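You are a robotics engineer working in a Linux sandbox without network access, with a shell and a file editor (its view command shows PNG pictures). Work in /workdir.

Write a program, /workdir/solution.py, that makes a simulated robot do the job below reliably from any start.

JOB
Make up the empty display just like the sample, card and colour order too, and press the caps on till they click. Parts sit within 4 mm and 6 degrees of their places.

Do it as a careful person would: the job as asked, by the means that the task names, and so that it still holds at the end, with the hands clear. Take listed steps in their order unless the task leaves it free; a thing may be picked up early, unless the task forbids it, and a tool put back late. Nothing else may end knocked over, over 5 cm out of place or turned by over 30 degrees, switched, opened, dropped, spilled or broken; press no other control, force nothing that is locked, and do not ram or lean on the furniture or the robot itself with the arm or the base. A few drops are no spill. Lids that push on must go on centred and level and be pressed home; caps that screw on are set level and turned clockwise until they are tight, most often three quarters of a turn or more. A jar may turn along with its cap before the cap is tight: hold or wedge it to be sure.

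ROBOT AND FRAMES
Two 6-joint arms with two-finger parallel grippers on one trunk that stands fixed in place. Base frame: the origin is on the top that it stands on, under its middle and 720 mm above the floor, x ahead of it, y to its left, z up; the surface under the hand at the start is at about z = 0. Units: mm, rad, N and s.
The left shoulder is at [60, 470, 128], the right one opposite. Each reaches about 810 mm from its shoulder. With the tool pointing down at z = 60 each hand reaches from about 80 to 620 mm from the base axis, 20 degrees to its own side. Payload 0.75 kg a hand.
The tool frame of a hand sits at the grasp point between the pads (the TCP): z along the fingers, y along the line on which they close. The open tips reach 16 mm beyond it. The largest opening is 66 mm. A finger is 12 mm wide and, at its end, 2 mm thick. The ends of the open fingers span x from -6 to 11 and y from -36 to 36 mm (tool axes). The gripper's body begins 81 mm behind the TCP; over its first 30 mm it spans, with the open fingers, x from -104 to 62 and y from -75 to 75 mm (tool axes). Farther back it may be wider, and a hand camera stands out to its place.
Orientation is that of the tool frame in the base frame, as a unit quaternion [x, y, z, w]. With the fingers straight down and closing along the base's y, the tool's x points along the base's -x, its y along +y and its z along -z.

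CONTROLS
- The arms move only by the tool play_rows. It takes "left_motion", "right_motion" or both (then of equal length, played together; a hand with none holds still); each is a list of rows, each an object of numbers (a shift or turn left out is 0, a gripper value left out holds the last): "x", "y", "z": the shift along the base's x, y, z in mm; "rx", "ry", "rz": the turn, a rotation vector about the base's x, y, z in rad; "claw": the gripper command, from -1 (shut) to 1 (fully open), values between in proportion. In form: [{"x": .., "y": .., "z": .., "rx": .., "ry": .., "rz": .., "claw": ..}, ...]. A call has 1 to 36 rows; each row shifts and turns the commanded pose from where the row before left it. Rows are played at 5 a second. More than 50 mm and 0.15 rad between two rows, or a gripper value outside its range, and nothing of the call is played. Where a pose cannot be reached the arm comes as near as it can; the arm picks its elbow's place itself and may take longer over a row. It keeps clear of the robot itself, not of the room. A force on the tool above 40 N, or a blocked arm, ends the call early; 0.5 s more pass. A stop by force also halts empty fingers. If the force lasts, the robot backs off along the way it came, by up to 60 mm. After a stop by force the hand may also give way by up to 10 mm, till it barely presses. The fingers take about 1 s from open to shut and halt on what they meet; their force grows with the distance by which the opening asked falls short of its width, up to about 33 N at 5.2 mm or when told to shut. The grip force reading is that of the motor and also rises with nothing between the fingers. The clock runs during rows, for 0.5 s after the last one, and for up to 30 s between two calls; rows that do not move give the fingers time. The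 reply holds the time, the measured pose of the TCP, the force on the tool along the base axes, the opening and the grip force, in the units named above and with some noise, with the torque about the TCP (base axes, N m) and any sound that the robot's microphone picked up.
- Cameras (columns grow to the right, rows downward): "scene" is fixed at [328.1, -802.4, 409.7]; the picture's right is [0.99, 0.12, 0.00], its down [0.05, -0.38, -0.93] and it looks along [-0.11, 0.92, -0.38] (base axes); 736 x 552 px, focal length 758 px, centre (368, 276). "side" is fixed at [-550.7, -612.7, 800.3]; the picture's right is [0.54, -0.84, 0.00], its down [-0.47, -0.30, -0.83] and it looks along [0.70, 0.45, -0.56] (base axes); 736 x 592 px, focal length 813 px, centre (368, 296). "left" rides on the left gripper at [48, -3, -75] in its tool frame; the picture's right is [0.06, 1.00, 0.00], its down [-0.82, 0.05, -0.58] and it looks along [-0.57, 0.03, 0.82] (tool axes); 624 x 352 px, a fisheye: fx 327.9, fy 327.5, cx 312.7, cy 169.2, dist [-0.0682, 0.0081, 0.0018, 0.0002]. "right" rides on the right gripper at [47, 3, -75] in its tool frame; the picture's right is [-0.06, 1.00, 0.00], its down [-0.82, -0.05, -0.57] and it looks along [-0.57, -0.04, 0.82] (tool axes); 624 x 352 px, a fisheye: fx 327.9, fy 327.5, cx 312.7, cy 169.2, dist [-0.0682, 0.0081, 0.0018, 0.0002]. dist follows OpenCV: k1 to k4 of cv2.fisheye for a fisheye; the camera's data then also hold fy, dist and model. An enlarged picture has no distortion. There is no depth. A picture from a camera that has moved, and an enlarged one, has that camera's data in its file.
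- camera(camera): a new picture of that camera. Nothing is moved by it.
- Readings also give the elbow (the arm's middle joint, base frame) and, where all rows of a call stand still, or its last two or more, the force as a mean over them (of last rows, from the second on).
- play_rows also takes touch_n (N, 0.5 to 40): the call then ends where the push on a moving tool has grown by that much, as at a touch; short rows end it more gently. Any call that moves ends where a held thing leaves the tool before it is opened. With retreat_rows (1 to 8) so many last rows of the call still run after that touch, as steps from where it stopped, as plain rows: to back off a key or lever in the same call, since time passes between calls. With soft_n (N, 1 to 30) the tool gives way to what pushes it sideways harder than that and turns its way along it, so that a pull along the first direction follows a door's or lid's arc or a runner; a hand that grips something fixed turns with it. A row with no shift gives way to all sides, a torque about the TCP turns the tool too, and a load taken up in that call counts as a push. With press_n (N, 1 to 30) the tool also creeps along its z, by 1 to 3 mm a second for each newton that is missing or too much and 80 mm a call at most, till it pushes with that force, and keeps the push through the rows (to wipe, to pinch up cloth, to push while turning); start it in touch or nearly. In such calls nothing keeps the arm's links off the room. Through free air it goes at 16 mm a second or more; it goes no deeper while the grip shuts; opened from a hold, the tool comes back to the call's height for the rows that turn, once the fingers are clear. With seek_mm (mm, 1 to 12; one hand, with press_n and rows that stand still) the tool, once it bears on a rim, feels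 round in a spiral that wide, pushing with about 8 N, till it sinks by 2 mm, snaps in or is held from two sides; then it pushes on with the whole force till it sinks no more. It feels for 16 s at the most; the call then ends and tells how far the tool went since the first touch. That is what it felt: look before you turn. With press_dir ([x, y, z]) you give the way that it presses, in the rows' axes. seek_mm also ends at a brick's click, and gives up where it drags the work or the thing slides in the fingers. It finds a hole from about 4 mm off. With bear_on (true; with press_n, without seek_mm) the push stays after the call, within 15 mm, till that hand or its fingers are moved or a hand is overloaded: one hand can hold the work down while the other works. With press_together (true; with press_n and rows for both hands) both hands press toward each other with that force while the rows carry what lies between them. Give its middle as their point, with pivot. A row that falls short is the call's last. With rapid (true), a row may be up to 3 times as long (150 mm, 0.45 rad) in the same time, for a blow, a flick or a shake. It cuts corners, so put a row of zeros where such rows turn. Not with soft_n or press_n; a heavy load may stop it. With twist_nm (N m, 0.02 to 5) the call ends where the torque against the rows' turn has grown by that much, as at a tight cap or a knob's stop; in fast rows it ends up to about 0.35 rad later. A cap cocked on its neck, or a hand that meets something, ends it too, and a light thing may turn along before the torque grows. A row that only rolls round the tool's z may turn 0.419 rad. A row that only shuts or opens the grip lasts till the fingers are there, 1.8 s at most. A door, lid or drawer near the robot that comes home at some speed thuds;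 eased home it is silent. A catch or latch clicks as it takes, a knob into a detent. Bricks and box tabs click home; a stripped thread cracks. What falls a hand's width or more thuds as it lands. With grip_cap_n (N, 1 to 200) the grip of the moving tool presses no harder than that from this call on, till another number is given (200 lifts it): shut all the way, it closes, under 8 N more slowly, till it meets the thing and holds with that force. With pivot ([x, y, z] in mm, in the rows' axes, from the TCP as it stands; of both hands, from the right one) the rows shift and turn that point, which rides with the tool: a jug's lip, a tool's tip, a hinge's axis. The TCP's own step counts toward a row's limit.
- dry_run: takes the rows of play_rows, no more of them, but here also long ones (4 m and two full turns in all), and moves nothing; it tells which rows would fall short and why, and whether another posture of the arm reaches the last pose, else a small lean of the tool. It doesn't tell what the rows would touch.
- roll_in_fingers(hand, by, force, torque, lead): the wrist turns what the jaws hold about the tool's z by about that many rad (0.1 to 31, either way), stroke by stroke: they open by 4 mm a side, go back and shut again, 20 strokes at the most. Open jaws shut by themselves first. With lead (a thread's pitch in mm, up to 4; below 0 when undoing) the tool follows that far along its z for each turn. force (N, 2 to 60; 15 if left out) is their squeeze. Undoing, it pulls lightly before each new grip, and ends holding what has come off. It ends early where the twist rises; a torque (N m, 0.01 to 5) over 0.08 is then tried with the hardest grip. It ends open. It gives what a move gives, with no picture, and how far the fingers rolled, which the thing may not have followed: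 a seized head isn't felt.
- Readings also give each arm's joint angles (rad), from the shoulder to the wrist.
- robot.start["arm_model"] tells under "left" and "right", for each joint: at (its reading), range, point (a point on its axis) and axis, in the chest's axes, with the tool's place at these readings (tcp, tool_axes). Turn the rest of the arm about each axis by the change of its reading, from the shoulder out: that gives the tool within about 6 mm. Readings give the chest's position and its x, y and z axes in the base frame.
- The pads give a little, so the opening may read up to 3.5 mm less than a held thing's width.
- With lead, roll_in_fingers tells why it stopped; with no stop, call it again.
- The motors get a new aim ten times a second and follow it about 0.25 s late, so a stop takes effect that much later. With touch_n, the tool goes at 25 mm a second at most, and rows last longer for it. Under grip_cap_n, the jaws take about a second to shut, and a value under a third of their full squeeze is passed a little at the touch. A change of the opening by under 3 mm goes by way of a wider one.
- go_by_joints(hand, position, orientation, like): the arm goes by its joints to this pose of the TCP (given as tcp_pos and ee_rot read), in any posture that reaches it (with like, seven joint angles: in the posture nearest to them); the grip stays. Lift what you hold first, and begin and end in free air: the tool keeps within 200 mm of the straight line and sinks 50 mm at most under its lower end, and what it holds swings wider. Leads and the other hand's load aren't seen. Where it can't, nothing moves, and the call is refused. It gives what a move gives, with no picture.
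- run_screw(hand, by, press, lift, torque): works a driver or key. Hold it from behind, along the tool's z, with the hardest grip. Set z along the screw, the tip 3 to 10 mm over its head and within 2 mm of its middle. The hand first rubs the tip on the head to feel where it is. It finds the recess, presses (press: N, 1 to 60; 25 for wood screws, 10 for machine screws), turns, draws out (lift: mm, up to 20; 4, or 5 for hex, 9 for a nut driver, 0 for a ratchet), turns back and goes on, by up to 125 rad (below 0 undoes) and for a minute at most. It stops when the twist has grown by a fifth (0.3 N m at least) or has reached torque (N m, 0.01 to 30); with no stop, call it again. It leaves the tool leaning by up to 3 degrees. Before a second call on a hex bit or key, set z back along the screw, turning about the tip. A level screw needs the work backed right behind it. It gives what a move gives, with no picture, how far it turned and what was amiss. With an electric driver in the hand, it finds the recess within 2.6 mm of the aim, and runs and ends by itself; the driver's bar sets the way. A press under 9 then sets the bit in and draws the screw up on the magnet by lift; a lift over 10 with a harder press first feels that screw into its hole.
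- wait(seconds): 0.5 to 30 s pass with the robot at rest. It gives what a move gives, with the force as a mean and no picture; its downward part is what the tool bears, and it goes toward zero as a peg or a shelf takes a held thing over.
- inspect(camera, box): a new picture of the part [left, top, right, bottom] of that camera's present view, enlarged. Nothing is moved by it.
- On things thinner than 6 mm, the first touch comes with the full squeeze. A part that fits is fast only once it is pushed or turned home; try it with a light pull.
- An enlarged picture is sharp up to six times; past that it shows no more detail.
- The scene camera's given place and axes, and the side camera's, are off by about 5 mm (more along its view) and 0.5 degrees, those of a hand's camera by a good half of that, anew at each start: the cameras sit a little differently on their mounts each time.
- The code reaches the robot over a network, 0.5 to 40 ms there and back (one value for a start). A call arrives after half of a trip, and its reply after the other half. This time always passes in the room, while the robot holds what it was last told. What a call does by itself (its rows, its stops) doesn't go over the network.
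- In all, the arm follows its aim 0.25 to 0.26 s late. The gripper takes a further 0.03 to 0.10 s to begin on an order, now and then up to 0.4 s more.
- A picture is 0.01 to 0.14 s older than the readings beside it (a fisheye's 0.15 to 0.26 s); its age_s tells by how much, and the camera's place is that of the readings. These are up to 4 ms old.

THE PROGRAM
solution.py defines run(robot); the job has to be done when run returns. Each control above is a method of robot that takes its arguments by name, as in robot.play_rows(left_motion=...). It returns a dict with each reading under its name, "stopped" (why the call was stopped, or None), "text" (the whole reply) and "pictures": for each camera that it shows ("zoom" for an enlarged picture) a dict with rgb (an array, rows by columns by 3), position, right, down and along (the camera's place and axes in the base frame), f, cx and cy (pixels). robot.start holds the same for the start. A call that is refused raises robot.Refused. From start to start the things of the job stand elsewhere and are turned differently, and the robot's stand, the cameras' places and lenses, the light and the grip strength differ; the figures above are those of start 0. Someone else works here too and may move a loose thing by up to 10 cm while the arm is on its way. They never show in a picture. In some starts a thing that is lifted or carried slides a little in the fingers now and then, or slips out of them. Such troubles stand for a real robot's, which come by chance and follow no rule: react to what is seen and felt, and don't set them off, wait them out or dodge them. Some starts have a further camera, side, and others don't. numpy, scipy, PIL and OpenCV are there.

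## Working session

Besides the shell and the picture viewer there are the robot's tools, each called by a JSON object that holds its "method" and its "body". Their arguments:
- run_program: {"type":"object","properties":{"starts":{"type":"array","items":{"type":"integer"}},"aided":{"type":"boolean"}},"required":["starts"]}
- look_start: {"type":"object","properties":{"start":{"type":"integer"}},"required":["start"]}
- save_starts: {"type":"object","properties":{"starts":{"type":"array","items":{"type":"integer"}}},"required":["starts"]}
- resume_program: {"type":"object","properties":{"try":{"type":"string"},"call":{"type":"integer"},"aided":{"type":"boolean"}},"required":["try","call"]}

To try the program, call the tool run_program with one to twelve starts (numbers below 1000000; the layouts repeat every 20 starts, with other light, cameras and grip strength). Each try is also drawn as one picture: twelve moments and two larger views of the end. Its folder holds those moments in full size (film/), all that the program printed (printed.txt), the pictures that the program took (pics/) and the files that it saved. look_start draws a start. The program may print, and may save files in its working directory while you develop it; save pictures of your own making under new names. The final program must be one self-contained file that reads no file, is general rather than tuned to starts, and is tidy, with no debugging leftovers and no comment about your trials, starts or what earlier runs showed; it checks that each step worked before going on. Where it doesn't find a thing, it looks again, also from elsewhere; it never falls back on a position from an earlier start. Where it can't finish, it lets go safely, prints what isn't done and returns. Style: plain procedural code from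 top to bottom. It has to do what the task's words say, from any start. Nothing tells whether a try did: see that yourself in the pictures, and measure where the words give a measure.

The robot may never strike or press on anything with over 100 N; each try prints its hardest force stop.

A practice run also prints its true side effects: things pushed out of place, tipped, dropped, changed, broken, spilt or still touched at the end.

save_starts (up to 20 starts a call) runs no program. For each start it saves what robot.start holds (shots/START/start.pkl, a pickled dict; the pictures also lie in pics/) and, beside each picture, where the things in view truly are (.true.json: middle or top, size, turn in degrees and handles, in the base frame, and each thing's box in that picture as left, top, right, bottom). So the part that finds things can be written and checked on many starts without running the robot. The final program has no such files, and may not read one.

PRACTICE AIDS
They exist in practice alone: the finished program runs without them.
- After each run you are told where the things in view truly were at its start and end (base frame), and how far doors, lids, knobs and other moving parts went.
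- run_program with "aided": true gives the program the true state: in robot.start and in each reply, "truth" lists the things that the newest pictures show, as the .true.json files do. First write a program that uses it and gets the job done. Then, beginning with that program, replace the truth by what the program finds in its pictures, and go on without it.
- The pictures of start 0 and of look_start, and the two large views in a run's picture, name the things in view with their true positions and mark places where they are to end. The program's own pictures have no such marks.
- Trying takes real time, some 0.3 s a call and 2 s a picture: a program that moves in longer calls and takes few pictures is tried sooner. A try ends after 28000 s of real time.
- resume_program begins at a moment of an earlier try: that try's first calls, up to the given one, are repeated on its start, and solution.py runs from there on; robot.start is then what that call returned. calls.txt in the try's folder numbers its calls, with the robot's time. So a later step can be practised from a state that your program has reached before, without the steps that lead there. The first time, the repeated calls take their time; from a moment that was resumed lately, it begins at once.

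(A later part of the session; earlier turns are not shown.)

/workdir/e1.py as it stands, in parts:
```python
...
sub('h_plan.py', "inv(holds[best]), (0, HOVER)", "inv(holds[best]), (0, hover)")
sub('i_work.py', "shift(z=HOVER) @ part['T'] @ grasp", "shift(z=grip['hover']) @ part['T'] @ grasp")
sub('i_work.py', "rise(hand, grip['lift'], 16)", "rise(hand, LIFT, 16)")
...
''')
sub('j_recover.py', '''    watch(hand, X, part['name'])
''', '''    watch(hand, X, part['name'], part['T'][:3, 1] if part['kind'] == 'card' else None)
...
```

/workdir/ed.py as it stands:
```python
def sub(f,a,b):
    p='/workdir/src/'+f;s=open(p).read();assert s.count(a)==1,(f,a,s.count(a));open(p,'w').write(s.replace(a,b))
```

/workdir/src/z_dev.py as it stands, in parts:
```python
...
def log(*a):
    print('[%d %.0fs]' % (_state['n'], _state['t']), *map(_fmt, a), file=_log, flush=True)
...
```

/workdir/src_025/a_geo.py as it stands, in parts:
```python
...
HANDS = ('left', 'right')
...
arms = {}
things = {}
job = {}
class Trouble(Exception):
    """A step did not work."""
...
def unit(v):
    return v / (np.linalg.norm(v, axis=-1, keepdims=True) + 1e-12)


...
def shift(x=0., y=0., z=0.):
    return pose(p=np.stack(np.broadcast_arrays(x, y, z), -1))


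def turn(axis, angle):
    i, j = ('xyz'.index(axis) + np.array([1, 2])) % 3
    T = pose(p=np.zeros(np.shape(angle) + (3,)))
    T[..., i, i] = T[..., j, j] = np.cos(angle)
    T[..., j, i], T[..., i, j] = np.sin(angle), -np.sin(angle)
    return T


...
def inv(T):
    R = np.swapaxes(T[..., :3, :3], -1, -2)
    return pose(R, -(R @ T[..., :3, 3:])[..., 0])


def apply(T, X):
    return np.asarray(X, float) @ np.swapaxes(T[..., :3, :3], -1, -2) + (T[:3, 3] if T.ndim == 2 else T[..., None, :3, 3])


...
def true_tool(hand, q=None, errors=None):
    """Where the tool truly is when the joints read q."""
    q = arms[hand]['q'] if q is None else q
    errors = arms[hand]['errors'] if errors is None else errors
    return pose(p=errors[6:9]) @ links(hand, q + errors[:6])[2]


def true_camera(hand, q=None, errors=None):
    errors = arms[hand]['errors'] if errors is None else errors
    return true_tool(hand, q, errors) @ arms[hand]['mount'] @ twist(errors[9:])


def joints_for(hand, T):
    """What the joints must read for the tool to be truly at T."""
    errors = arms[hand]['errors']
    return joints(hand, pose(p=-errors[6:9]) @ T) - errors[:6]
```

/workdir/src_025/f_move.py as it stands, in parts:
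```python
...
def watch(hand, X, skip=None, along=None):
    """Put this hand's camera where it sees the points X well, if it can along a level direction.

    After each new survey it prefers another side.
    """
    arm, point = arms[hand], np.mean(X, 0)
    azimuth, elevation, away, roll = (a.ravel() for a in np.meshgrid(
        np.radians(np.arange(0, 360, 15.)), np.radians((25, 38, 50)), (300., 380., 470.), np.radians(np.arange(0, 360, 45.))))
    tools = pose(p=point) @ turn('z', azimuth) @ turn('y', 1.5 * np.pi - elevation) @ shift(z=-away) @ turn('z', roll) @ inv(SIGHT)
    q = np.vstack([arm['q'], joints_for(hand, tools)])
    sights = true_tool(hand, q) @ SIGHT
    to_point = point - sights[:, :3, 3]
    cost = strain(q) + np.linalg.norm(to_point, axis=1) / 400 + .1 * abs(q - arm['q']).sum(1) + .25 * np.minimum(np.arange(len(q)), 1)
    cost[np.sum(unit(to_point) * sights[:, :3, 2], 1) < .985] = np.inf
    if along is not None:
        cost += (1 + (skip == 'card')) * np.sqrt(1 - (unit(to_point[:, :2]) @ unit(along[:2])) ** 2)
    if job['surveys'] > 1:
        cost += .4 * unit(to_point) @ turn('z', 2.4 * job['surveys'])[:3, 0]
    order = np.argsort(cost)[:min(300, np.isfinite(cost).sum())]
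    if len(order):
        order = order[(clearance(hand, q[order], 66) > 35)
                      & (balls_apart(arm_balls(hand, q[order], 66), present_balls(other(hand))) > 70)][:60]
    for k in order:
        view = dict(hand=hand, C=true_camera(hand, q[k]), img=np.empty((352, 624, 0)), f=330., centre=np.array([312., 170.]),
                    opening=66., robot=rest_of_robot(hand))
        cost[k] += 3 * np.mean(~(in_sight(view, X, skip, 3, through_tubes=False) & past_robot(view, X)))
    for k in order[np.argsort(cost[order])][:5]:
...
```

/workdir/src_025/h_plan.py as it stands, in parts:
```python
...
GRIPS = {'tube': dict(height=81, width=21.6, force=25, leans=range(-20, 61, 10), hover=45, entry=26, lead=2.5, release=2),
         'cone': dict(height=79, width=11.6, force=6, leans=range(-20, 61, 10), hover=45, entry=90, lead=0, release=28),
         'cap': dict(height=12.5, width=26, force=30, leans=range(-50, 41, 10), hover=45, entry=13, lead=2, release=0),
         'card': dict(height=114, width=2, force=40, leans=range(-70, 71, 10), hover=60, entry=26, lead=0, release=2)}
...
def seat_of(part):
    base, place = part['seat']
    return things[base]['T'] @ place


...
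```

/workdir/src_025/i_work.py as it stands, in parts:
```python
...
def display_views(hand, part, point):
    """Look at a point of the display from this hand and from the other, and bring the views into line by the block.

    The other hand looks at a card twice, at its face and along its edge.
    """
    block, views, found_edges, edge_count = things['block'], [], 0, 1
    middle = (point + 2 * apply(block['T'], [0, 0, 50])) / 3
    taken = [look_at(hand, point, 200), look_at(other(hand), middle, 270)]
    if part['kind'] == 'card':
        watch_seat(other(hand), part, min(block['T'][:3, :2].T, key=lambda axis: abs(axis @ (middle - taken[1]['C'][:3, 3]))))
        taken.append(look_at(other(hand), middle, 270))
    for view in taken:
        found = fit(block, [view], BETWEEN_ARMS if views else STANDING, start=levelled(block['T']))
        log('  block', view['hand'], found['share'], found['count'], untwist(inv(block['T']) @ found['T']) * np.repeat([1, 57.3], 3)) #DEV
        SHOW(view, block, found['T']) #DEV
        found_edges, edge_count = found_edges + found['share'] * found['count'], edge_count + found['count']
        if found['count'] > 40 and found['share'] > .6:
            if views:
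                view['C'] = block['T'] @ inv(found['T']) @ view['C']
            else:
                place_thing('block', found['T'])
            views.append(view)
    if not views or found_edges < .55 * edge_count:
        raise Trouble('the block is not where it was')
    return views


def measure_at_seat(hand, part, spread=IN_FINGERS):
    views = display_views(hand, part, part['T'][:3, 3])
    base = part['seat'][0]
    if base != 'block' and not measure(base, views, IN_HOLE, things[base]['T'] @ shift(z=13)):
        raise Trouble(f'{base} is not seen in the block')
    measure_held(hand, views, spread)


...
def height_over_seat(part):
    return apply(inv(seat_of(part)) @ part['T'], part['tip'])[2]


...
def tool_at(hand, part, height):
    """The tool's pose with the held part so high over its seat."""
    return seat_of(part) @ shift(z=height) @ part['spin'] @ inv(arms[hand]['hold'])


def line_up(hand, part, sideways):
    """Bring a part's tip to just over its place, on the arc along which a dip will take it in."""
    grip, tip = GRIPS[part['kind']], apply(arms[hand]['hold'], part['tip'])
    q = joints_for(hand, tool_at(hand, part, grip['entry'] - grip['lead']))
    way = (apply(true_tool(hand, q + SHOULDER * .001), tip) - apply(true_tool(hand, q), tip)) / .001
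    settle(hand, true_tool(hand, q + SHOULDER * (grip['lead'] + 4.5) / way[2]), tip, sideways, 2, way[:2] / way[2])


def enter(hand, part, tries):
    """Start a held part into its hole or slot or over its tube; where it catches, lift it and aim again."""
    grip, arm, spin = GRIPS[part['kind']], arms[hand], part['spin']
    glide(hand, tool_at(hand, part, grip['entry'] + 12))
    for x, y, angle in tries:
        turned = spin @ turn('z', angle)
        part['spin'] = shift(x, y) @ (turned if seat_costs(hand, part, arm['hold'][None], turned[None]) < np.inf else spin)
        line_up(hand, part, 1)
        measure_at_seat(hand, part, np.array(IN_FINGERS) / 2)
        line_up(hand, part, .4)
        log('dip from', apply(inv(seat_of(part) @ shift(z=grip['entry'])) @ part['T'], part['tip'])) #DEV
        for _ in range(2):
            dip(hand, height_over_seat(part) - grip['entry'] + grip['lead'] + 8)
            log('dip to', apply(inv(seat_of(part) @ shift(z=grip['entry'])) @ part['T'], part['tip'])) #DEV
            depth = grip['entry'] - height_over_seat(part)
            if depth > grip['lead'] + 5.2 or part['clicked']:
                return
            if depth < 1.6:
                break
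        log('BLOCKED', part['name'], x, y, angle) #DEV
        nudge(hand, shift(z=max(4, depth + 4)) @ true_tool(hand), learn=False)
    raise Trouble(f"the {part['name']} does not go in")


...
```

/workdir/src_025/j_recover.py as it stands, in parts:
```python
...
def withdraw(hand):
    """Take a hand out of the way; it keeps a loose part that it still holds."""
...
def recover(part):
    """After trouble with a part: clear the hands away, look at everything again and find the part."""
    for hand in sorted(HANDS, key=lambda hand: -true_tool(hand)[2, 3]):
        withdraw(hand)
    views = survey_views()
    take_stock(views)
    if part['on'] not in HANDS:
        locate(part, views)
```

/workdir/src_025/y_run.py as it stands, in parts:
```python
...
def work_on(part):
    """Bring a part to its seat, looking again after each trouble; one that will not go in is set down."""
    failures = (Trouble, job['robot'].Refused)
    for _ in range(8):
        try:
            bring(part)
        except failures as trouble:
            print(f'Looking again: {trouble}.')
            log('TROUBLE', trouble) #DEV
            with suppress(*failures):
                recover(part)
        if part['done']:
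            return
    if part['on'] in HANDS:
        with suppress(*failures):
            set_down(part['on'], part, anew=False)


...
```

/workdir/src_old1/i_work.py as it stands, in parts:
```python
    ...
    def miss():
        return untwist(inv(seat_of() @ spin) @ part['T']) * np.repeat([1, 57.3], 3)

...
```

```bash
cd /workdir && cat > e_now.py <<'EOF'
from ed import sub
sub('i_work.py', "IN_HOLE, things[base]['T'] @ shift(z=13)):\n        raise Trouble(f'{base} is not seen in the block')",
    "IN_HOLE, things[base]['T'] @ shift(z=13), least=.2):\n        raise Trouble(f'{base} is not seen in the block')")
sub('f_move.py', "    After each new survey it prefers another side.\n", "    It avoids the places from which it looked when trouble came.\n")
sub('f_move.py', """    if job['surveys'] > 1:
        cost += .4 * unit(to_point) @ turn('z', 2.4 * job['surveys'])[:3, 0]
""", """    for eye in job['poor views']:
        cost += .6 * (np.linalg.norm(sights[:, :3, 3] - eye, axis=1) < 120)
""")
sub('j_recover.py', """    for hand in sorted(HANDS, key=lambda hand: -true_tool(hand)[2, 3]):
        withdraw(hand)
""", """    job['poor views'] += [true_camera(hand)[:3, 3] for hand in HANDS]
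    for hand in sorted(HANDS, key=lambda hand: -true_tool(hand)[2, 3]):
        withdraw(hand)
""")
sub('y_run.py', """    failures = (Trouble, job['robot'].Refused)
""", """    failures, job['poor views'] = (Trouble, job['robot'].Refused), []
""")
sub('i_work.py', '''def line_up(hand, part, sideways):
    """Bring a part's tip to just over its place, on the arc along which a dip will take it in."""
    grip, tip = GRIPS[part['kind']], apply(arms[hand]['hold'], part['tip'])
    q = joints_for(hand, tool_at(hand, part, grip['entry'] - grip['lead']))
''', '''def line_up(hand, part, drift, sideways):
    """Bring a part's tip to just over its place, on the arc along which a dip that drifts so far will take it in."""
    grip, tip = GRIPS[part['kind']], apply(arms[hand]['hold'], part['tip'])
    q = joints_for(hand, shift(*-drift) @ tool_at(hand, part, grip['entry'] - grip['lead']))
''')
sub('i_work.py', """    grip, arm, spin = GRIPS[part['kind']], arms[hand], part['spin']
""", """    grip, arm, spin, drift = GRIPS[part['kind']], arms[hand], part['spin'], np.zeros(2)
""")
sub('i_work.py', "        line_up(hand, part, 1)\n", "        line_up(hand, part, drift, 1)\n")
sub('i_work.py', "        line_up(hand, part, .4)\n", "        line_up(hand, part, drift, .4)\n")
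sub('i_work.py', """            depth = grip['entry'] - height_over_seat(part)
            if depth > grip['lead'] + 5.2 or part['clicked']:
""", """            if part['kind'] == 'card':
                measure_at_seat(hand, part)
                log('dip seen', apply(inv(seat_of(part) @ shift(z=grip['entry'])) @ part['T'], part['tip'])) #DEV
            depth = grip['entry'] - height_over_seat(part)
            if depth > grip['lead'] + 5.2 or part['clicked']:
""")
sub('i_work.py', """        log('BLOCKED', part['name'], x, y, angle) #DEV
""", """        miss = apply(part['T'], part['tip']) - apply(seat_of(part) @ part['spin'], part['tip'])
        drift = np.clip(drift + miss[:2] / 2, -2, 2)
        log('BLOCKED', part['name'], x, y, angle, 'drift', drift) #DEV
""")
EOF
python3 e_now.py && python3 build.py && grep -nE "dip|BLOCKED|TROUBLE|swung" runs/025_start17111/log.txt | sed -n 1,45p | cut -c1-120
```

```text
1818 lines
35:[66 142s] dip from [-0.33  2.02  4.32]
36:[67 145s] dip to [-0.42  2.35 -1.11]
37:[67 145s] BLOCKED tube 1 0 0 0
43:[79 157s] dip from [-0.48  3.06  7.42]
44:[80 160s] dip to [-0.96  1.36 -1.38]
45:[80 160s] BLOCKED tube 1 0 0.70 0.20
51:[92 174s] dip from [-1.02  0.03  4.85]
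52:[93 176s] dip to [-1.32  0.26 -2.05]
53:[94 178s] dip to [-2.9   1.23 -2.32]
54:[94 178s] BLOCKED tube 1 0 -0.70 -0.20
60:[105 191s] dip from [-0.44  0.88  6.96]
61:[106 194s] dip to [-0.45 -0.13 -2.06]
62:[107 196s] dip to [-2.58  1.12 -2.34]
63:[107 196s] BLOCKED tube 1 0.70 0 0.10
69:[119 208s] dip from [-1.36  0.58  4.75]
70:[120 211s] dip to [-1.05  1.13 -0.77]
71:[120 211s] BLOCKED tube 1 -0.70 0 -0.10
77:[131 224s] dip from [-0.67  3.32  5.3 ]
78:[132 226s] dip to [-1.75  4.33 -0.76]
79:[132 226s] BLOCKED tube 1 0 1.50 0.20
85:[145 241s] dip from [-1.03 -0.81  5.98]
86:[146 244s] dip to [-1.9   0.22 -1.19]
87:[146 244s] BLOCKED tube 1 0 -1.50 -0.20
88:[147 245s] TROUBLE the tube 1 does not go in
106:[202 363s] dip from [-0.6   0.75  3.73]
107:[203 366s] dip to [-0.82 -0.18 -2.17]
108:[204 368s] dip to [-2.8   0.82 -2.5 ]
109:[204 368s] BLOCKED tube 1 0 0 0
115:[214 378s] dip from [-0.16  1.97  3.84]
116:[215 381s] dip to [-1.04  2.16 -0.78]
117:[215 381s] BLOCKED tube 1 0 0.70 0.20
123:[226 394s] dip from [-2.    0.89  5.1 ]
124:[227 396s] dip to [-1.16 -0.11 -2.13]
125:[228 398s] dip to [-2.62  0.93 -2.53]
126:[228 398s] BLOCKED tube 1 0 -0.70 -0.20
132:[239 411s] dip from [0.48 0.24 5.26]
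133:[240 413s] dip to [ 0.03 -0.31 -2.82]
134:[241 415s] dip to [  0.51  -0.78 -17.5 ]
158:[275 464s] dip from [-0.34  1.66  6.67]
159:[276 466s] dip to [-0.28  1.44 -1.35]
160:[276 466s] BLOCKED tube 2 0 0 0
166:[286 477s] dip from [-0.03  1.48  3.35]
167:[287 479s] dip to [-0.86  0.61 -0.54]
168:[287 479s] BLOCKED tube 2 0 0.70 0.20
174:[299 492s] dip from [-0.44  0.57  4.01]
```

```bash
cd /workdir && grep -hE "dip|BLOCKED|TROUBLE|swung|held card" runs/025_start7101/log.txt | tail -42 | cut -c1-130
```

```text
[64 140s] dip from [-1.8  -1.35  4.12]
[65 142s] dip to [ 1.98  2.19 -9.49]
[100 197s] dip from [-1.44 -1.57  4.23]
[101 200s] dip to [  2.15   2.25 -11.23]
[132 247s] dip from [-1.08 -1.84  2.74]
[133 249s] dip to [-0.92 -2.54 -0.56]
[133 249s] BLOCKED tube 3 0 0 0
[141 258s] dip from [-1.49 -1.85  5.05]
[142 260s] dip to [  2.42   2.75 -10.43]
[177 310s] dip from [-1.46 -2.85  4.87]
[178 313s] dip to [ 0.74  0.95 -7.87]
[332 579s] TROUBLE tube 1 is not seen in the block
[377 682s] TROUBLE tube 1 is not seen in the block
[423 787s] TROUBLE tube 1 is not seen in the block
[468 893s] TROUBLE tube 1 is not seen in the block
[513 997s] TROUBLE tube 1 is not seen in the block
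[559 1102s] TROUBLE tube 1 is not seen in the block
[604 1209s] TROUBLE tube 1 is not seen in the block
[656 1321s] dip from [-0.21 -0.44  3.68]
[657 1324s] dip to [ 1.03 -0.73 -3.73]
[658 1325s] dip to [  1.87  -0.74 -12.47]
[692 1381s] dip from [-0.41 -0.82  4.84]
[693 1384s] dip to [  0.55   0.11 -11.83]
[747 1469s] dip from [ 0.13 -0.12  4.34]
[748 1472s] dip to [ 1.43  1.22 -9.03]
[784 1529s] dip from [-0.1  -0.22  3.38]
[785 1531s] dip to [ 0.44  1.13 -9.58]
[817 1592s]   held card 0.90 263 [-1.1   0.87  1.02 -0.02 -0.61 -0.33]
[828 1607s]   held card 0.94 379 [ 0.36  0.11 -0.65  0.25 -0.18  0.28]
[830 1610s] dip from [-52.98  -1.46   5.02]
[831 1612s] dip to [-47.16  -2.99  -3.46]
[832 1613s] dip to [-41.34  -3.64  -8.45]
[840 1623s]   held card 0.76 305 [-6.97  1.08  3.68  0.31  2.83  0.26]
[840 1623s] swung [[ 43.71  -3.73   0.12] [-75.9   -4.17   9.77]]
[840 1623s] TROUBLE the card does not go into its slot
[885 1738s]   held card 0.82 291 [ 6.42 -0.99 -1.42 -0.36 -2.58 -0.82]
[896 1753s]   held card 0.91 378 [ 0.51 -0.06 -0.51  0.12 -0.13  0.41]
[897 1755s] dip from [-52.87  -0.85   4.28]
[898 1757s] dip to [-48.98   3.38 -10.14]
[906 1766s]   held card 0.95 221 [-0.55  1.03 -0.38 -0.01  0.1  -0.13]
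[906 1766s] swung [[ 59.19  -0.31  -7.89] [-60.81  -0.41  -8.11]]
```

{"method": "run_program", "body": {"starts": [18112,19113,20114,21115,22116,23117,24118,25119,26131,27141,28140,29147]}}

```text
start 18112: the program ran to its end; ended at 907 s after 556 calls; force stops 0; side effects: none; picture: runs/026_start18112/film.png
truly, at the start (base frame, mm): display block middle [240.0, -224.0, 17.0], turned -5.0 degrees; header card middle [438.0, 126.0, 79.0], turned -100.0 degrees; clear tube middle [298.0, 179.0, 52.0], turned -127.0 degrees; brown cone middle [453.0, -205.0, 48.0], turned -88.0 degrees; clear tube middle [268.0, 139.0, 52.0], turned -127.0 degrees; pink cone middle [403.0, -206.0, 48.0], turned -88.0 degrees; clear tube middle [338.0, 149.0, 52.0], turned -127.0 degrees; white cone middle [455.0, -255.0, 48.0], turned -88.0 degrees; clear tube middle [308.0, 109.0, 52.0], turned -127.0 degrees; green cone middle [405.0, -256.0, 48.0], turned -88.0 degrees; brown cap middle [331.0, -86.0, 8.0], turned 105.0 degrees; pink cap middle [357.0, -354.0, 8.0], turned -22.0 degrees; white cap middle [401.0, -118.0, 8.0], turned -90.0 degrees; green cap middle [579.0, -203.0, 8.0], turned 85.0 degrees; tube rack middle [303.0, 144.0, 15.0], turned -127.0 degrees; card holder middle [436.0, 127.0, 12.0], turned -100.0 degrees
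truly, at the end (base frame, mm): display block middle [240.0, -224.0, 17.0], turned -5.0 degrees; header card middle [243.0, -194.0, 81.0], turned -5.0 degrees; clear tube middle [261.0, -242.0, 55.0], turned -28.0 degrees; brown cone middle [170.0, -233.0, 54.0], turned -47.0 degrees; clear tube middle [169.0, -234.0, 55.0], turned 101.0 degrees; pink cone middle [216.0, -237.0, 54.0], turned -54.0 degrees; clear tube middle [307.0, -247.0, 55.0], turned -58.0 degrees; white cone middle [262.0, -241.0, 54.0], turned -59.0 degrees; clear tube middle [215.0, -238.0, 55.0], turned 12.0 degrees; green cone middle [307.0, -246.0, 54.0], turned -70.0 degrees; brown cap middle [169.0, -234.0, 97.0], turned 117.0 degrees; pink cap middle [215.0, -238.0, 97.0], turned -71.0 degrees; white cap middle [261.0, -242.0, 97.0], turned -80.0 degrees; green cap middle [307.0, -247.0, 97.0], turned -41.0 degrees
Looking again: the tube 2 sticks on its way in.
The display is made up.

start 19113: the program ran to its end; ended at 877 s after 521 calls; force stops 0; side effects: none; picture: runs/026_start19113/film.png
truly, at the start (base frame, mm): display block middle [214.0, 11.0, 17.0], turned -17.0 degrees; header card middle [464.0, 225.0, 79.0], turned -85.0 degrees; clear tube middle [298.0, 194.0, 52.0], turned -102.0 degrees; brown cone middle [454.0, -146.0, 48.0], turned -77.0 degrees; clear tube middle [288.0, 145.0, 52.0], turned -102.0 degrees; pink cone middle [405.0, -158.0, 48.0], turned -77.0 degrees; clear tube middle [347.0, 184.0, 52.0], turned -102.0 degrees; white cone middle [465.0, -195.0, 48.0], turned -77.0 degrees; clear tube middle [336.0, 135.0, 52.0], turned -102.0 degrees; green cone middle [417.0, -206.0, 48.0], turned -77.0 degrees; brown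 cap middle [315.0, -188.0, 8.0], turned 64.0 degrees; pink cap middle [108.0, -285.0, 8.0], turned 89.0 degrees; white cap middle [440.0, 52.0, 8.0], turned 43.0 degrees; green cap middle [390.0, -300.0, 8.0], turned -5.0 degrees; tube rack middle [317.0, 164.0, 15.0], turned -102.0 degrees; cone rack middle [435.0, -176.0, 14.0], turned -77.0 degrees
truly, at the end (base frame, mm): display block middle [215.0, 11.0, 17.0], turned -17.0 degrees; header card middle [223.0, 36.0, 81.0], turned -17.0 degrees; clear tube middle [232.0, -11.0, 55.0], turned 101.0 degrees; brown cone middle [144.0, 15.0, 54.0], turned 34.0 degrees; clear tube middle [144.0, 16.0, 55.0], turned -143.0 degrees; pink cone middle [188.0, 3.0, 54.0], turned 97.0 degrees; clear tube middle [275.0, -24.0, 55.0], turned 96.0 degrees; white cone middle [234.0, -11.0, 54.0], turned 113.0 degrees; clear tube middle [188.0, 2.0, 55.0], turned 99.0 degrees; green cone middle [277.0, -25.0, 54.0], turned 106.0 degrees; brown cap middle [144.0, 16.0, 97.0], turned -114.0 degrees; pink cap middle [188.0, 2.0, 97.0], turned 83.0 degrees; white cap middle [232.0, -11.0, 97.0], turned 9.0 degrees; green cap middle [275.0, -24.0, 97.0], turned 55.0 degrees
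The display is made up.

start 20114: the program ran to its end; ended at 831 s after 505 calls; force stops 0; side effects: none; picture: runs/026_start20114/film.png
truly, at the start (base frame, mm): display block middle [178.0, 68.0, 17.0], turned -82.0 degrees; header card middle [488.0, 288.0, 79.0], turned -71.0 degrees; clear tube middle [336.0, 207.0, 52.0], turned -84.0 degrees; brown cone middle [428.0, -148.0, 48.0], turned -91.0 degrees; clear tube middle [341.0, 158.0, 52.0], turned -84.0 degrees; pink cone middle [378.0, -147.0, 48.0], turned -91.0 degrees; clear tube middle [386.0, 212.0, 52.0], turned -84.0 degrees; white cone middle [427.0, -198.0, 48.0], turned -91.0 degrees; clear tube middle [391.0, 162.0, 52.0], turned -84.0 degrees; green cone middle [377.0, -197.0, 48.0], turned -91.0 degrees; brown cap middle [490.0, -67.0, 8.0], turned -116.0 degrees; pink cap middle [270.0, -247.0, 8.0], turned 142.0 degrees; white cap middle [462.0, 157.0, 8.0], turned 50.0 degrees; green cap middle [82.0, -53.0, 8.0], turned 112.0 degrees; cone rack middle [403.0, -173.0, 14.0], turned -91.0 degrees; tube rack middle [363.0, 185.0, 15.0], turned -84.0 degrees
truly, at the end (base frame, mm): display block middle [178.0, 68.0, 17.0], turned -82.0 degrees; header card middle [205.0, 72.0, 81.0], turned -82.0 degrees; clear tube middle [152.0, 134.0, 55.0], turned -83.0 degrees; brown cone middle [153.0, 134.0, 54.0], turned -155.0 degrees; clear tube middle [159.0, 89.0, 55.0], turned -84.0 degrees; pink cone middle [160.0, 92.0, 54.0], turned -180.0 degrees; clear tube middle [165.0, 43.0, 55.0], turned -110.0 degrees; white cone middle [165.0, 44.0, 54.0], turned 151.0 degrees; clear tube middle [171.0, -2.0, 55.0], turned -148.0 degrees; green cone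 middle [171.0, -1.0, 54.0], turned 141.0 degrees; brown cap middle [152.0, 134.0, 97.0], turned -136.0 degrees; pink cap middle [159.0, 89.0, 97.0], turned -36.0 degrees; white cap middle [165.0, 43.0, 97.0], turned 150.0 degrees; green cap middle [171.0, -2.0, 97.0], turned 85.0 degrees; card holder middle [484.0, 287.0, 12.0], turned -71.0 degrees
The display is made up.

start 21115: the program ran to its end; ended at 882 s after 549 calls; force stops 0; side effects: none; picture: runs/026_start21115/film.png
truly, at the start (base frame, mm): display block middle [299.0, 52.0, 17.0], turned -100.0 degrees; header card middle [451.0, 233.0, 79.0], turned -110.0 degrees; clear tube middle [204.0, 305.0, 52.0], turned -70.0 degrees; brown cone middle [357.0, -179.0, 48.0], turned -123.0 degrees; clear tube middle [220.0, 258.0, 52.0], turned -70.0 degrees; pink cone middle [315.0, -152.0, 48.0], turned -123.0 degrees; clear tube middle [251.0, 322.0, 52.0], turned -70.0 degrees; white cone middle [330.0, -221.0, 48.0], turned -123.0 degrees; clear tube middle [268.0, 274.0, 52.0], turned -70.0 degrees; green cone middle [288.0, -194.0, 48.0], turned -123.0 degrees; brown cap middle [110.0, 61.0, 8.0], turned 124.0 degrees; pink cap middle [409.0, 56.0, 8.0], turned 35.0 degrees; white cap middle [494.0, -187.0, 8.0], turned 123.0 degrees; green cap middle [194.0, -101.0, 8.0], turned -173.0 degrees; cone rack middle [323.0, -186.0, 14.0], turned -123.0 degrees; card holder middle [449.0, 234.0, 12.0], turned -110.0 degrees
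truly, at the end (base frame, mm): display block middle [299.0, 52.0, 17.0], turned -100.0 degrees; header card middle [328.0, 46.0, 81.0], turned -100.0 degrees; clear tube middle [296.0, 123.0, 55.0], turned -70.0 degrees; brown cone middle [295.0, 125.0, 54.0], turned 162.0 degrees; clear tube middle [288.0, 77.0, 55.0], turned -69.0 degrees; pink cone middle [289.0, 76.0, 54.0], turned 107.0 degrees; clear tube middle [280.0, 32.0, 55.0], turned -108.0 degrees; white cone middle [281.0, 32.0, 54.0], turned 52.0 degrees; clear tube middle [272.0, -14.0, 55.0], turned 153.0 degrees; green cone middle [272.0, -14.0, 54.0], turned 32.0 degrees; brown cap middle [296.0, 123.0, 97.0], turned 105.0 degrees; pink cap middle [288.0, 77.0, 97.0], turned 168.0 degrees; white cap middle [280.0, 32.0, 97.0], turned 152.0 degrees; green cap middle [272.0, -14.0, 97.0], turned -56.0 degrees; tube rack middle [232.0, 294.0, 15.0], turned -71.0 degrees
The display is made up.

start 22116: the program ran to its end; ended at 886 s after 521 calls; force stops 0; side effects: none; picture: runs/026_start22116/film.png
truly, at the start (base frame, mm): display block middle [187.0, -13.0, 17.0], turned 141.0 degrees; header card middle [424.0, 199.0, 79.0], turned -114.0 degrees; clear tube middle [254.0, 215.0, 52.0], turned -104.0 degrees; brown cone middle [495.0, -244.0, 48.0], turned -125.0 degrees; clear tube middle [241.0, 167.0, 52.0], turned -104.0 degrees; pink cone middle [454.0, -215.0, 48.0], turned -125.0 degrees; clear tube middle [302.0, 203.0, 52.0], turned -104.0 degrees; white cone middle [466.0, -285.0, 48.0], turned -125.0 degrees; clear tube middle [290.0, 154.0, 52.0], turned -104.0 degrees; green cone middle [425.0, -256.0, 48.0], turned -125.0 degrees; brown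 cap middle [346.0, -91.0, 8.0], turned -133.0 degrees; pink cap middle [324.0, -146.0, 8.0], turned 116.0 degrees; white cap middle [436.0, -141.0, 8.0], turned -68.0 degrees; green cap middle [319.0, -239.0, 8.0], turned 79.0 degrees; tube rack middle [272.0, 185.0, 15.0], turned -104.0 degrees; card holder middle [422.0, 200.0, 12.0], turned -114.0 degrees
truly, at the end (base frame, mm): display block middle [187.0, -13.0, 17.0], turned 141.0 degrees; header card middle [169.0, -36.0, 81.0], turned 141.0 degrees; clear tube middle [179.0, 14.0, 55.0], turned -100.0 degrees; brown cone middle [250.0, -44.0, 54.0], turned 14.0 degrees; clear tube middle [251.0, -45.0, 55.0], turned 17.0 degrees; pink cone middle [215.0, -15.0, 54.0], turned 56.0 degrees; clear tube middle [143.0, 43.0, 55.0], turned -100.0 degrees; white cone middle [180.0, 15.0, 54.0], turned 60.0 degrees; clear tube middle [215.0, -15.0, 55.0], turned 17.0 degrees; green cone middle [144.0, 44.0, 54.0], turned 55.0 degrees; brown cap middle [251.0, -45.0, 97.0], turned -120.0 degrees; pink cap middle [215.0, -15.0, 97.0], turned 168.0 degrees; white cap middle [179.0, 14.0, 97.0], turned 16.0 degrees; green cap middle [143.0, 43.0, 97.0], turned -38.0 degrees; tube rack middle [271.0, 188.0, 15.0], turned -105.0 degrees; cone rack middle [458.0, -251.0, 14.0], turned -125.0 degrees
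The display is made up.

start 23117: the program ran to its end; ended at 888 s after 561 calls; force stops 0; side effects: none; picture: runs/026_start23117/film.png
truly, at the start (base frame, mm): display block middle [243.0, 19.0, 17.0], turned -3.0 degrees; header card middle [440.0, 146.0, 79.0], turned -95.0 degrees; clear tube middle [185.0, 254.0, 52.0], turned -111.0 degrees; brown cone middle [322.0, -245.0, 48.0], turned -105.0 degrees; clear tube middle [167.0, 207.0, 52.0], turned -111.0 degrees; pink cone middle [274.0, -233.0, 48.0], turned -105.0 degrees; clear tube middle [232.0, 237.0, 52.0], turned -111.0 degrees; white cone middle [310.0, -294.0, 48.0], turned -105.0 degrees; clear tube middle [214.0, 190.0, 52.0], turned -111.0 degrees; green cone middle [261.0, -281.0, 48.0], turned -105.0 degrees; brown cap middle [58.0, 93.0, 8.0], turned -105.0 degrees; pink cap middle [50.0, -87.0, 8.0], turned 102.0 degrees; white cap middle [389.0, -97.0, 8.0], turned 169.0 degrees; green cap middle [179.0, -153.0, 8.0], turned -47.0 degrees; cone rack middle [292.0, -263.0, 14.0], turned -105.0 degrees; card holder middle [438.0, 146.0, 12.0], turned -95.0 degrees
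truly, at the end (base frame, mm): display block middle [243.0, 18.0, 17.0], turned -3.0 degrees; header card middle [245.0, 46.0, 81.0], turned -3.0 degrees; clear tube middle [265.0, 1.0, 55.0], turned 95.0 degrees; brown cone middle [173.0, 4.0, 54.0], turned 149.0 degrees; clear tube middle [174.0, 5.0, 55.0], turned -97.0 degrees; pink cone middle [220.0, 3.0, 54.0], turned 151.0 degrees; clear tube middle [312.0, -1.0, 55.0], turned 104.0 degrees; white cone middle [265.0, 1.0, 54.0], turned 135.0 degrees; clear tube middle [219.0, 3.0, 55.0], turned 123.0 degrees; green cone middle [312.0, -2.0, 54.0], turned 127.0 degrees; brown cap middle [174.0, 5.0, 97.0], turned 20.0 degrees; pink cap middle [219.0, 3.0, 97.0], turned 49.0 degrees; white cap middle [265.0, 1.0, 97.0], turned -147.0 degrees; green cap middle [312.0, -1.0, 97.0], turned -6.0 degrees; cone rack middle [289.0, -266.0, 14.0], turned -105.0 degrees; tube rack middle [198.0, 225.0, 15.0], turned -111.0 degrees
The display is made up.

start 24118: the program ran to its end; ended at 823 s after 516 calls; force stops 0; side effects: none; picture: runs/026_start24118/film.png
truly, at the start (base frame, mm): display block middle [168.0, 14.0, 17.0], turned 145.0 degrees; header card middle [418.0, 242.0, 79.0], turned -84.0 degrees; clear tube middle [202.0, 236.0, 52.0], turned -74.0 degrees; brown cone middle [333.0, -148.0, 48.0], turned -80.0 degrees; clear tube middle [216.0, 188.0, 52.0], turned -74.0 degrees; pink cone middle [283.0, -157.0, 48.0], turned -80.0 degrees; clear tube middle [250.0, 250.0, 52.0], turned -74.0 degrees; white cone middle [341.0, -197.0, 48.0], turned -80.0 degrees; clear tube middle [264.0, 202.0, 52.0], turned -74.0 degrees; green cone middle [292.0, -206.0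, 48.0], turned -80.0 degrees; brown cap middle [181.0, -207.0, 8.0], turned 87.0 degrees; pink cap middle [422.0, -48.0, 8.0], turned -98.0 degrees; white cap middle [334.0, -63.0, 8.0], turned -52.0 degrees; green cap middle [214.0, -318.0, 8.0], turned 144.0 degrees; cone rack middle [312.0, -177.0, 14.0], turned -80.0 degrees; tube rack middle [233.0, 219.0, 15.0], turned -74.0 degrees
truly, at the end (base frame, mm): display block middle [167.0, 17.0, 17.0], turned 147.0 degrees; header card middle [153.0, -5.0, 81.0], turned 147.0 degrees; clear tube middle [233.0, -8.0, 55.0], turned 85.0 degrees; brown cone middle [233.0, -8.0, 54.0], turned 179.0 degrees; clear tube middle [195.0, 18.0, 55.0], turned -100.0 degrees; pink cone middle [195.0, 19.0, 54.0], turned 165.0 degrees; clear tube middle [157.0, 43.0, 55.0], turned -86.0 degrees; white cone middle [156.0, 44.0, 54.0], turned -172.0 degrees; clear tube middle [118.0, 68.0, 55.0], turned -103.0 degrees; green cone middle [118.0, 68.0, 54.0], turned 165.0 degrees; brown cap middle [233.0, -8.0, 97.0], turned 68.0 degrees; pink cap middle [195.0, 18.0, 97.0], turned -69.0 degrees; white cap middle [157.0, 43.0, 97.0], turned -167.0 degrees; green cap middle [118.0, 68.0, 97.0], turned 53.0 degrees; tube rack middle [229.0, 226.0, 15.0], turned -73.0 degrees; card holder middle [413.0, 243.0, 12.0], turned -84.0 degrees
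The display is made up.

start 25119: the program ran to its end; ended at 933 s after 565 calls; force stops 0; side effects: none; picture: runs/026_start25119/film.png
truly, at the start (base frame, mm): display block middle [299.0, 94.0, 17.0], turned 178.0 degrees; header card middle [372.0, 297.0, 79.0], turned -83.0 degrees; clear tube middle [222.0, 336.0, 52.0], turned -72.0 degrees; brown cone middle [312.0, -123.0, 48.0], turned -67.0 degrees; clear tube middle [238.0, 289.0, 52.0], turned -72.0 degrees; pink cone middle [266.0, -142.0, 48.0], turned -67.0 degrees; clear tube middle [270.0, 352.0, 52.0], turned -72.0 degrees; white cone middle [332.0, -169.0, 48.0], turned -67.0 degrees; clear tube middle [285.0, 304.0, 52.0], turned -72.0 degrees; green cone middle [286.0, -188.0, 48.0], turned -67.0 degrees; brown cap middle [75.0, -134.0, 8.0], turned -89.0 degrees; pink cap middle [114.0, 118.0, 8.0], turned 108.0 degrees; white cap middle [328.0, -37.0, 8.0], turned -70.0 degrees; green cap middle [378.0, -33.0, 8.0], turned 18.0 degrees; cone rack middle [299.0, -156.0, 14.0], turned -67.0 degrees; card holder middle [369.0, 296.0, 12.0], turned -83.0 degrees
truly, at the end (base frame, mm): display block middle [299.0, 94.0, 17.0], turned 178.0 degrees; header card middle [298.0, 64.0, 81.0], turned 178.0 degrees; clear tube middle [368.0, 108.0, 55.0], turned 97.0 degrees; brown cone middle [369.0, 109.0, 54.0], turned -36.0 degrees; clear tube middle [322.0, 110.0, 55.0], turned -97.0 degrees; pink cone middle [324.0, 110.0, 54.0], turned -52.0 degrees; clear tube middle [277.0, 111.0, 55.0], turned 148.0 degrees; white cone middle [277.0, 112.0, 54.0], turned -159.0 degrees; clear tube middle [230.0, 113.0, 55.0], turned 145.0 degrees; green cone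 middle [231.0, 113.0, 54.0], turned -154.0 degrees; brown cap middle [368.0, 108.0, 97.0], turned 8.0 degrees; pink cap middle [322.0, 110.0, 97.0], turned 141.0 degrees; white cap middle [277.0, 111.0, 97.0], turned 100.0 degrees; green cap middle [230.0, 113.0, 97.0], turned -164.0 degrees; tube rack middle [251.0, 322.0, 15.0], turned -72.0 degrees; card holder middle [369.0, 296.0, 12.0], turned -83.0 degrees
Looking again: the brown cap is not where it was.
The display is made up.

start 26131: the program ran to its end; ended at 947 s after 600 calls; force stops 0; side effects: none; picture: runs/026_start26131/film.png
truly, at the start (base frame, mm): display block middle [397.0, -12.0, 17.0], turned 175.0 degrees; header card middle [462.0, 238.0, 79.0], turned -119.0 degrees; clear tube middle [258.0, 213.0, 52.0], turned -81.0 degrees; brown cone middle [336.0, -147.0, 48.0], turned -92.0 degrees; clear tube middle [266.0, 164.0, 52.0], turned -81.0 degrees; pink cone middle [286.0, -145.0, 48.0], turned -92.0 degrees; clear tube middle [308.0, 221.0, 52.0], turned -81.0 degrees; white cone middle [334.0, -197.0, 48.0], turned -92.0 degrees; clear tube middle [316.0, 172.0, 52.0], turned -81.0 degrees; green cone middle [284.0, -195.0, 48.0], turned -92.0 degrees; brown cap middle [283.0, 81.0, 8.0], turned 10.0 degrees; pink cap middle [219.0, -329.0, 8.0], turned 150.0 degrees; white cap middle [411.0, 132.0, 8.0], turned 35.0 degrees; green cap middle [149.0, -143.0, 8.0], turned -69.0 degrees; cone rack middle [310.0, -171.0, 14.0], turned -92.0 degrees; tube rack middle [287.0, 193.0, 15.0], turned -81.0 degrees
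truly, at the end (base frame, mm): display block middle [397.0, -12.0, 17.0], turned 175.0 degrees; header card middle [394.0, -38.0, 81.0], turned 175.0 degrees; clear tube middle [467.0, -3.0, 55.0], turned 138.0 degrees; brown cone middle [466.0, -3.0, 54.0], turned 133.0 degrees; clear tube middle [421.0, 2.0, 55.0], turned 157.0 degrees; pink cone middle [420.0, 1.0, 54.0], turned 172.0 degrees; clear tube middle [375.0, 6.0, 55.0], turned 119.0 degrees; white cone middle [374.0, 6.0, 54.0], turned 136.0 degrees; clear tube middle [330.0, 10.0, 55.0], turned 123.0 degrees; green cone middle [330.0, 9.0, 54.0], turned 143.0 degrees; brown cap middle [467.0, -3.0, 97.0], turned 58.0 degrees; pink cap middle [421.0, 2.0, 97.0], turned -44.0 degrees; white cap middle [375.0, 6.0, 97.0], turned -5.0 degrees; green cap middle [330.0, 10.0, 97.0], turned 74.0 degrees; tube rack middle [284.0, 197.0, 15.0], turned -82.0 degrees
The display is made up.

start 27141: the program ran to its end; ended at 2277 s after 1166 calls; force stops 0; side effects: dsp cap2 on the floor; picture: runs/026_start27141/film.png
truly, at the start (base frame, mm): display block middle [117.0, 238.0, 17.0], turned 47.0 degrees; header card middle [469.0, 159.0, 79.0], turned -86.0 degrees; clear tube middle [265.0, 313.0, 52.0], turned -94.0 degrees; brown cone middle [426.0, -166.0, 48.0], turned -96.0 degrees; clear tube middle [261.0, 263.0, 52.0], turned -94.0 degrees; pink cone middle [377.0, -161.0, 48.0], turned -96.0 degrees; clear tube middle [315.0, 309.0, 52.0], turned -94.0 degrees; white cone middle [421.0, -216.0, 48.0], turned -96.0 degrees; clear tube middle [311.0, 259.0, 52.0], turned -94.0 degrees; green cone middle [372.0, -211.0, 48.0], turned -96.0 degrees; brown cap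 middle [337.0, 113.0, 8.0], turned 105.0 degrees; pink cap middle [349.0, 178.0, 8.0], turned -85.0 degrees; white cap middle [285.0, -268.0, 8.0], turned 10.0 degrees; green cap middle [382.0, 64.0, 8.0], turned 91.0 degrees; cone rack middle [399.0, -189.0, 14.0], turned -96.0 degrees; tube rack middle [288.0, 286.0, 15.0], turned -94.0 degrees
truly, at the end (base frame, mm): display block middle [116.0, 239.0, 17.0], turned 48.0 degrees; header card middle [115.0, 235.0, 96.0], turned 41.0 degrees; clear tube middle [82.0, 177.0, 55.0], turned -19.0 degrees; brown cone middle [81.0, 177.0, 54.0], turned 42.0 degrees; clear tube middle [114.0, 209.0, 55.0], turned -4.0 degrees; pink cone middle [115.0, 208.0, 54.0], turned -24.0 degrees; clear tube middle [144.0, 243.0, 55.0], turned -135.0 degrees; white cone middle [145.0, 242.0, 54.0], turned -165.0 degrees; clear tube middle [174.0, 280.0, 55.0], turned -132.0 degrees; green cone middle [175.0, 279.0, 54.0], turned 1.0 degrees; brown cap middle [82.0, 177.0, 97.0], turned 65.0 degrees; pink cap middle [115.0, 207.0, 98.0], turned -175.0 degrees; white cap middle [-338.0, 39.0, -712.0], turned 12.0 degrees; green cap middle [174.0, 280.0, 97.0], turned -179.0 degrees; tube rack middle [285.0, 289.0, 15.0], turned -95.0 degrees
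Looking again: the pink cap is not where it was.
Looking again: there is no place to set the white cap down.
Looking again: there is no place to set the white cap down.
Looking again: there is no place to set the white cap down.
Looking again: there is no place to set the white cap down.
Looking again: there is no place to set the white cap down.
Looking again: there is no place to set the white cap down.
Looking again: there is no place to set the white cap down.
Looking again: there is no place to set the white cap down.
Looking again: the white cap has slipped out of the fingers.
Looking again: the card does not sit in its place.
Looking again: the card is not found.
Looking again: the card is not found.
Looking again: the card is not found.
Looking again: the card is not found.
Looking again: the card is not found.
Looking again: the card is not found.
Looking again: the card is not found.
Not in place: white cap, card.

start 28140: the program ran to its end; ended at 871 s after 537 calls; force stops 0; side effects: none; picture: runs/026_start28140/film.png
truly, at the start (base frame, mm): display block middle [231.0, -107.0, 17.0], turned -160.0 degrees; header card middle [496.0, 111.0, 79.0], turned -75.0 degrees; clear tube middle [255.0, 204.0, 52.0], turned -68.0 degrees; brown cone middle [347.0, -237.0, 48.0], turned -88.0 degrees; clear tube middle [274.0, 158.0, 52.0], turned -68.0 degrees; pink cone middle [297.0, -239.0, 48.0], turned -88.0 degrees; clear tube middle [302.0, 223.0, 52.0], turned -68.0 degrees; white cone middle [349.0, -287.0, 48.0], turned -88.0 degrees; clear tube middle [320.0, 176.0, 52.0], turned -68.0 degrees; green cone middle [299.0, -289.0, 48.0], turned -88.0 degrees; brown cap middle [444.0, -262.0, 8.0], turned -12.0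 degrees; pink cap middle [397.0, 29.0, 8.0], turned 20.0 degrees; white cap middle [401.0, -157.0, 8.0], turned 87.0 degrees; green cap middle [135.0, -215.0, 8.0], turned 154.0 degrees; card holder middle [494.0, 110.0, 12.0], turned -75.0 degrees; tube rack middle [288.0, 190.0, 15.0], turned -68.0 degrees
truly, at the end (base frame, mm): display block middle [231.0, -108.0, 17.0], turned -160.0 degrees; header card middle [239.0, -133.0, 81.0], turned -160.0 degrees; clear tube middle [290.0, -69.0, 55.0], turned 143.0 degrees; brown cone middle [289.0, -69.0, 54.0], turned 172.0 degrees; clear tube middle [247.0, -85.0, 55.0], turned 136.0 degrees; pink cone middle [246.0, -85.0, 54.0], turned 145.0 degrees; clear tube middle [204.0, -100.0, 55.0], turned 105.0 degrees; white cone middle [202.0, -100.0, 54.0], turned 175.0 degrees; clear tube middle [161.0, -116.0, 55.0], turned 118.0 degrees; green cone middle [161.0, -117.0, 54.0], turned 172.0 degrees; brown cap middle [290.0, -69.0, 97.0], turned 21.0 degrees; pink cap middle [247.0, -85.0, 97.0], turned 172.0 degrees; white cap middle [204.0, -100.0, 97.0], turned 113.0 degrees; green cap middle [161.0, -116.0, 97.0], turned -2.0 degrees; cone rack middle [320.0, -263.0, 14.0], turned -88.0 degrees; tube rack middle [286.0, 193.0, 15.0], turned -69.0 degrees
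The display is made up.

start 29147: the program ran to its end; ended at 917 s after 592 calls; force stops 0; side effects: none; picture: runs/026_start29147/film.png
truly, at the start (base frame, mm): display block middle [237.0, -13.0, 17.0], turned 178.0 degrees; header card middle [434.0, 231.0, 79.0], turned -114.0 degrees; clear tube middle [188.0, 146.0, 52.0], turned -93.0 degrees; brown cone middle [435.0, -161.0, 48.0], turned -93.0 degrees; clear tube middle [185.0, 96.0, 52.0], turned -93.0 degrees; pink cone middle [385.0, -158.0, 48.0], turned -93.0 degrees; clear tube middle [238.0, 144.0, 52.0], turned -93.0 degrees; white cone middle [432.0, -211.0, 48.0], turned -93.0 degrees; clear tube middle [235.0, 94.0, 52.0], turned -93.0 degrees; green cone middle [382.0, -208.0, 48.0], turned -93.0 degrees; brown cap middle [403.0, 58.0, 8.0], turned -14.0 degrees; pink cap middle [213.0, -100.0, 8.0], turned -65.0 degrees; white cap middle [244.0, -253.0, 8.0], turned 135.0 degrees; green cap middle [347.0, 114.0, 8.0], turned 127.0 degrees; tube rack middle [212.0, 120.0, 15.0], turned -93.0 degrees; card holder middle [432.0, 232.0, 12.0], turned -114.0 degrees
truly, at the end (base frame, mm): display block middle [237.0, -13.0, 17.0], turned 177.0 degrees; header card middle [235.0, -39.0, 81.0], turned 177.0 degrees; clear tube middle [307.0, -1.0, 55.0], turned -98.0 degrees; brown cone middle [306.0, -1.0, 54.0], turned 51.0 degrees; clear tube middle [261.0, 2.0, 55.0], turned -57.0 degrees; pink cone middle [259.0, -1.0, 54.0], turned 53.0 degrees; clear tube middle [215.0, 3.0, 55.0], turned 169.0 degrees; white cone middle [215.0, 2.0, 54.0], turned 79.0 degrees; clear tube middle [169.0, 7.0, 55.0], turned -99.0 degrees; green cone middle [168.0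, 4.0, 54.0], turned 63.0 degrees; brown cap middle [307.0, -1.0, 97.0], turned 24.0 degrees; pink cap middle [261.0, 2.0, 97.0], turned -26.0 degrees; white cap middle [215.0, 3.0, 97.0], turned -68.0 degrees; green cap middle [169.0, 7.0, 97.0], turned 144.0 degrees; card holder middle [431.0, 232.0, 12.0], turned -114.0 degrees
The display is made up.
```

```bash
cd /workdir && cp -r src src_026 && grep -nE "PLAN|TROUBLE|MOVED|LOST|STOPPED|gripped|SITS|find " runs/026_start27141/log.txt | cut -c1-170 | sed -n 1,75p
```

```text
4:[40 74s] find sample 0.61 699
5:[40 74s] find cone rack 0.50 348
6:[40 74s] find holder 0.75 431
7:[40 74s] find tube rack 0.77 584
9:[40 74s] find cone rack 0.82 380
15:[40 74s] find brown (0.97 132)
16:[40 74s] find pink (0.93 134)
17:[40 74s] find white (0.90 132)
18:[40 74s] find green (0.89 131)
20:[40 74s] PLAN tube 1 0.01 0.01 left 10.00 [-3.84  0.27 88.44]
26:[49 112s] gripped tube 1 20.10
45:[74 149s] SITS tube 1 [ 0.11 -0.15  0.21] 0.28
46:[74 149s] PLAN tube 2 0.01 0.01 left 10.00 [-3.77  0.8  88.44]
52:[82 165s] gripped tube 2 20.40
73:[111 206s] SITS tube 2 [0.3  0.   0.18] 0.43
74:[111 206s] PLAN tube 3 0.01 0.01 left 10.00 [ 2.15 -3.19 88.44]
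80:[119 221s] gripped tube 3 20.40
100:[146 260s] SITS tube 3 [-0.08 -0.23  0.05] 0.25
101:[146 260s] PLAN tube 4 0.01 0.01 left 10.00 [ 1.69 -3.46 88.44]
107:[154 276s] gripped tube 4 20.40
126:[180 312s] SITS tube 4 [-0.08 -0.27  0.23] 0.33
127:[180 312s] PLAN brown cone 0.53 0.53 right 40.00 [-6.9   1.47 83.52]
133:[187 328s] gripped brown cone 9.80
152:[211 369s] SITS brown cone [-0.79  0.77 -0.52] 0.74
153:[211 369s] PLAN pink cone 0.85 0.85 left 50.00 [-6.26  4.55 82.23]
159:[220 393s] gripped pink cone 9.90
177:[242 424s] SITS pink cone [ 0.86 -0.39  0.2 ] 0.39
178:[242 424s] PLAN white cone 1.41 1.41 right 60.00 [ 5.47 -6.08 80.83]
184:[249 437s] gripped white cone 10.10
203:[273 481s] SITS white cone [0.1  0.58 0.62] 0.17
204:[273 481s] PLAN green cone 1.67 1.67 left 60.00 [-1.98  7.94 80.83]
210:[284 507s] gripped green cone 10.00
227:[305 542s] SITS green cone [-0.12 -0.66  0.33] 0.32
228:[305 542s] PLAN brown cap 0.01 0.01 left 10.00 [ 1.19 -3.66 19.94]
233:[313 558s] gripped brown cap 25.10
255:[340 596s] SITS brown cap [0.59 0.19 0.13] 0.46
256:[340 596s] PLAN pink cap 0.01 0.01 left 10.00 [ 1.19 -3.66 19.94]
259:[343 606s] TROUBLE the pink cap is not where it was
268:[379 675s] MOVED pink cap (0.96 [-70.88   3.51   0.13])
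272:[382 685s] LOST pink cap (0.94 [280.95 184.91  -0.39])
273:[382 685s] PLAN pink cap 0.01 0.01 left -0.00 [ 0.09 -2.5  20.5 ]
278:[389 697s] gripped pink cap 25.00
299:[413 731s] SITS pink cap [-0.28 -0.04 -0.11] 0.44
300:[413 731s] PLAN white cap inf 2.01 right 10.00 [ 2.15  3.19 19.94]
305:[420 745s] gripped white cap 25.70
306:[423 750s] TROUBLE there is no place to set the white cap down
312:[465 842s] TROUBLE there is no place to set the white cap down
318:[498 916s] TROUBLE there is no place to set the white cap down
324:[531 989s] TROUBLE there is no place to set the white cap down
330:[565 1065s] TROUBLE there is no place to set the white cap down
336:[598 1140s] TROUBLE there is no place to set the white cap down
342:[631 1214s] TROUBLE there is no place to set the white cap down
348:[665 1288s] TROUBLE there is no place to set the white cap down
354:[698 1363s] PLAN green cap 0.04 0.04 left -0.00 [ 1.67 -1.86 20.5 ]
359:[709 1380s] gripped green cap 25.60
362:[714 1398s] TROUBLE the white cap has slipped out of the fingers
385:[778 1522s] SITS green cap [1.47 0.67 0.47] 0.60
386:[778 1522s] PLAN card 0.02 0.02 left -0.00 [ -2.5  -0.  122. ]
392:[789 1541s] gripped card 1.10
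457:[859 1656s] TROUBLE the card does not sit in its place
470:[900 1743s] LOST card False
471:[900 1743s] TROUBLE the card is not found
484:[938 1820s] LOST card False
485:[938 1820s] TROUBLE the card is not found
498:[976 1895s] LOST card False
499:[976 1895s] TROUBLE the card is not found
512:[1014 1971s] LOST card False
513:[1014 1971s] TROUBLE the card is not found
526:[1052 2048s] LOST card False
527:[1052 2048s] TROUBLE the card is not found
540:[1090 2124s] LOST card False
541:[1090 2124s] TROUBLE the card is not found
554:[1128 2200s] LOST card False
555:[1128 2200s] TROUBLE the card is not found
568:[1166 2277s] LOST card False
```

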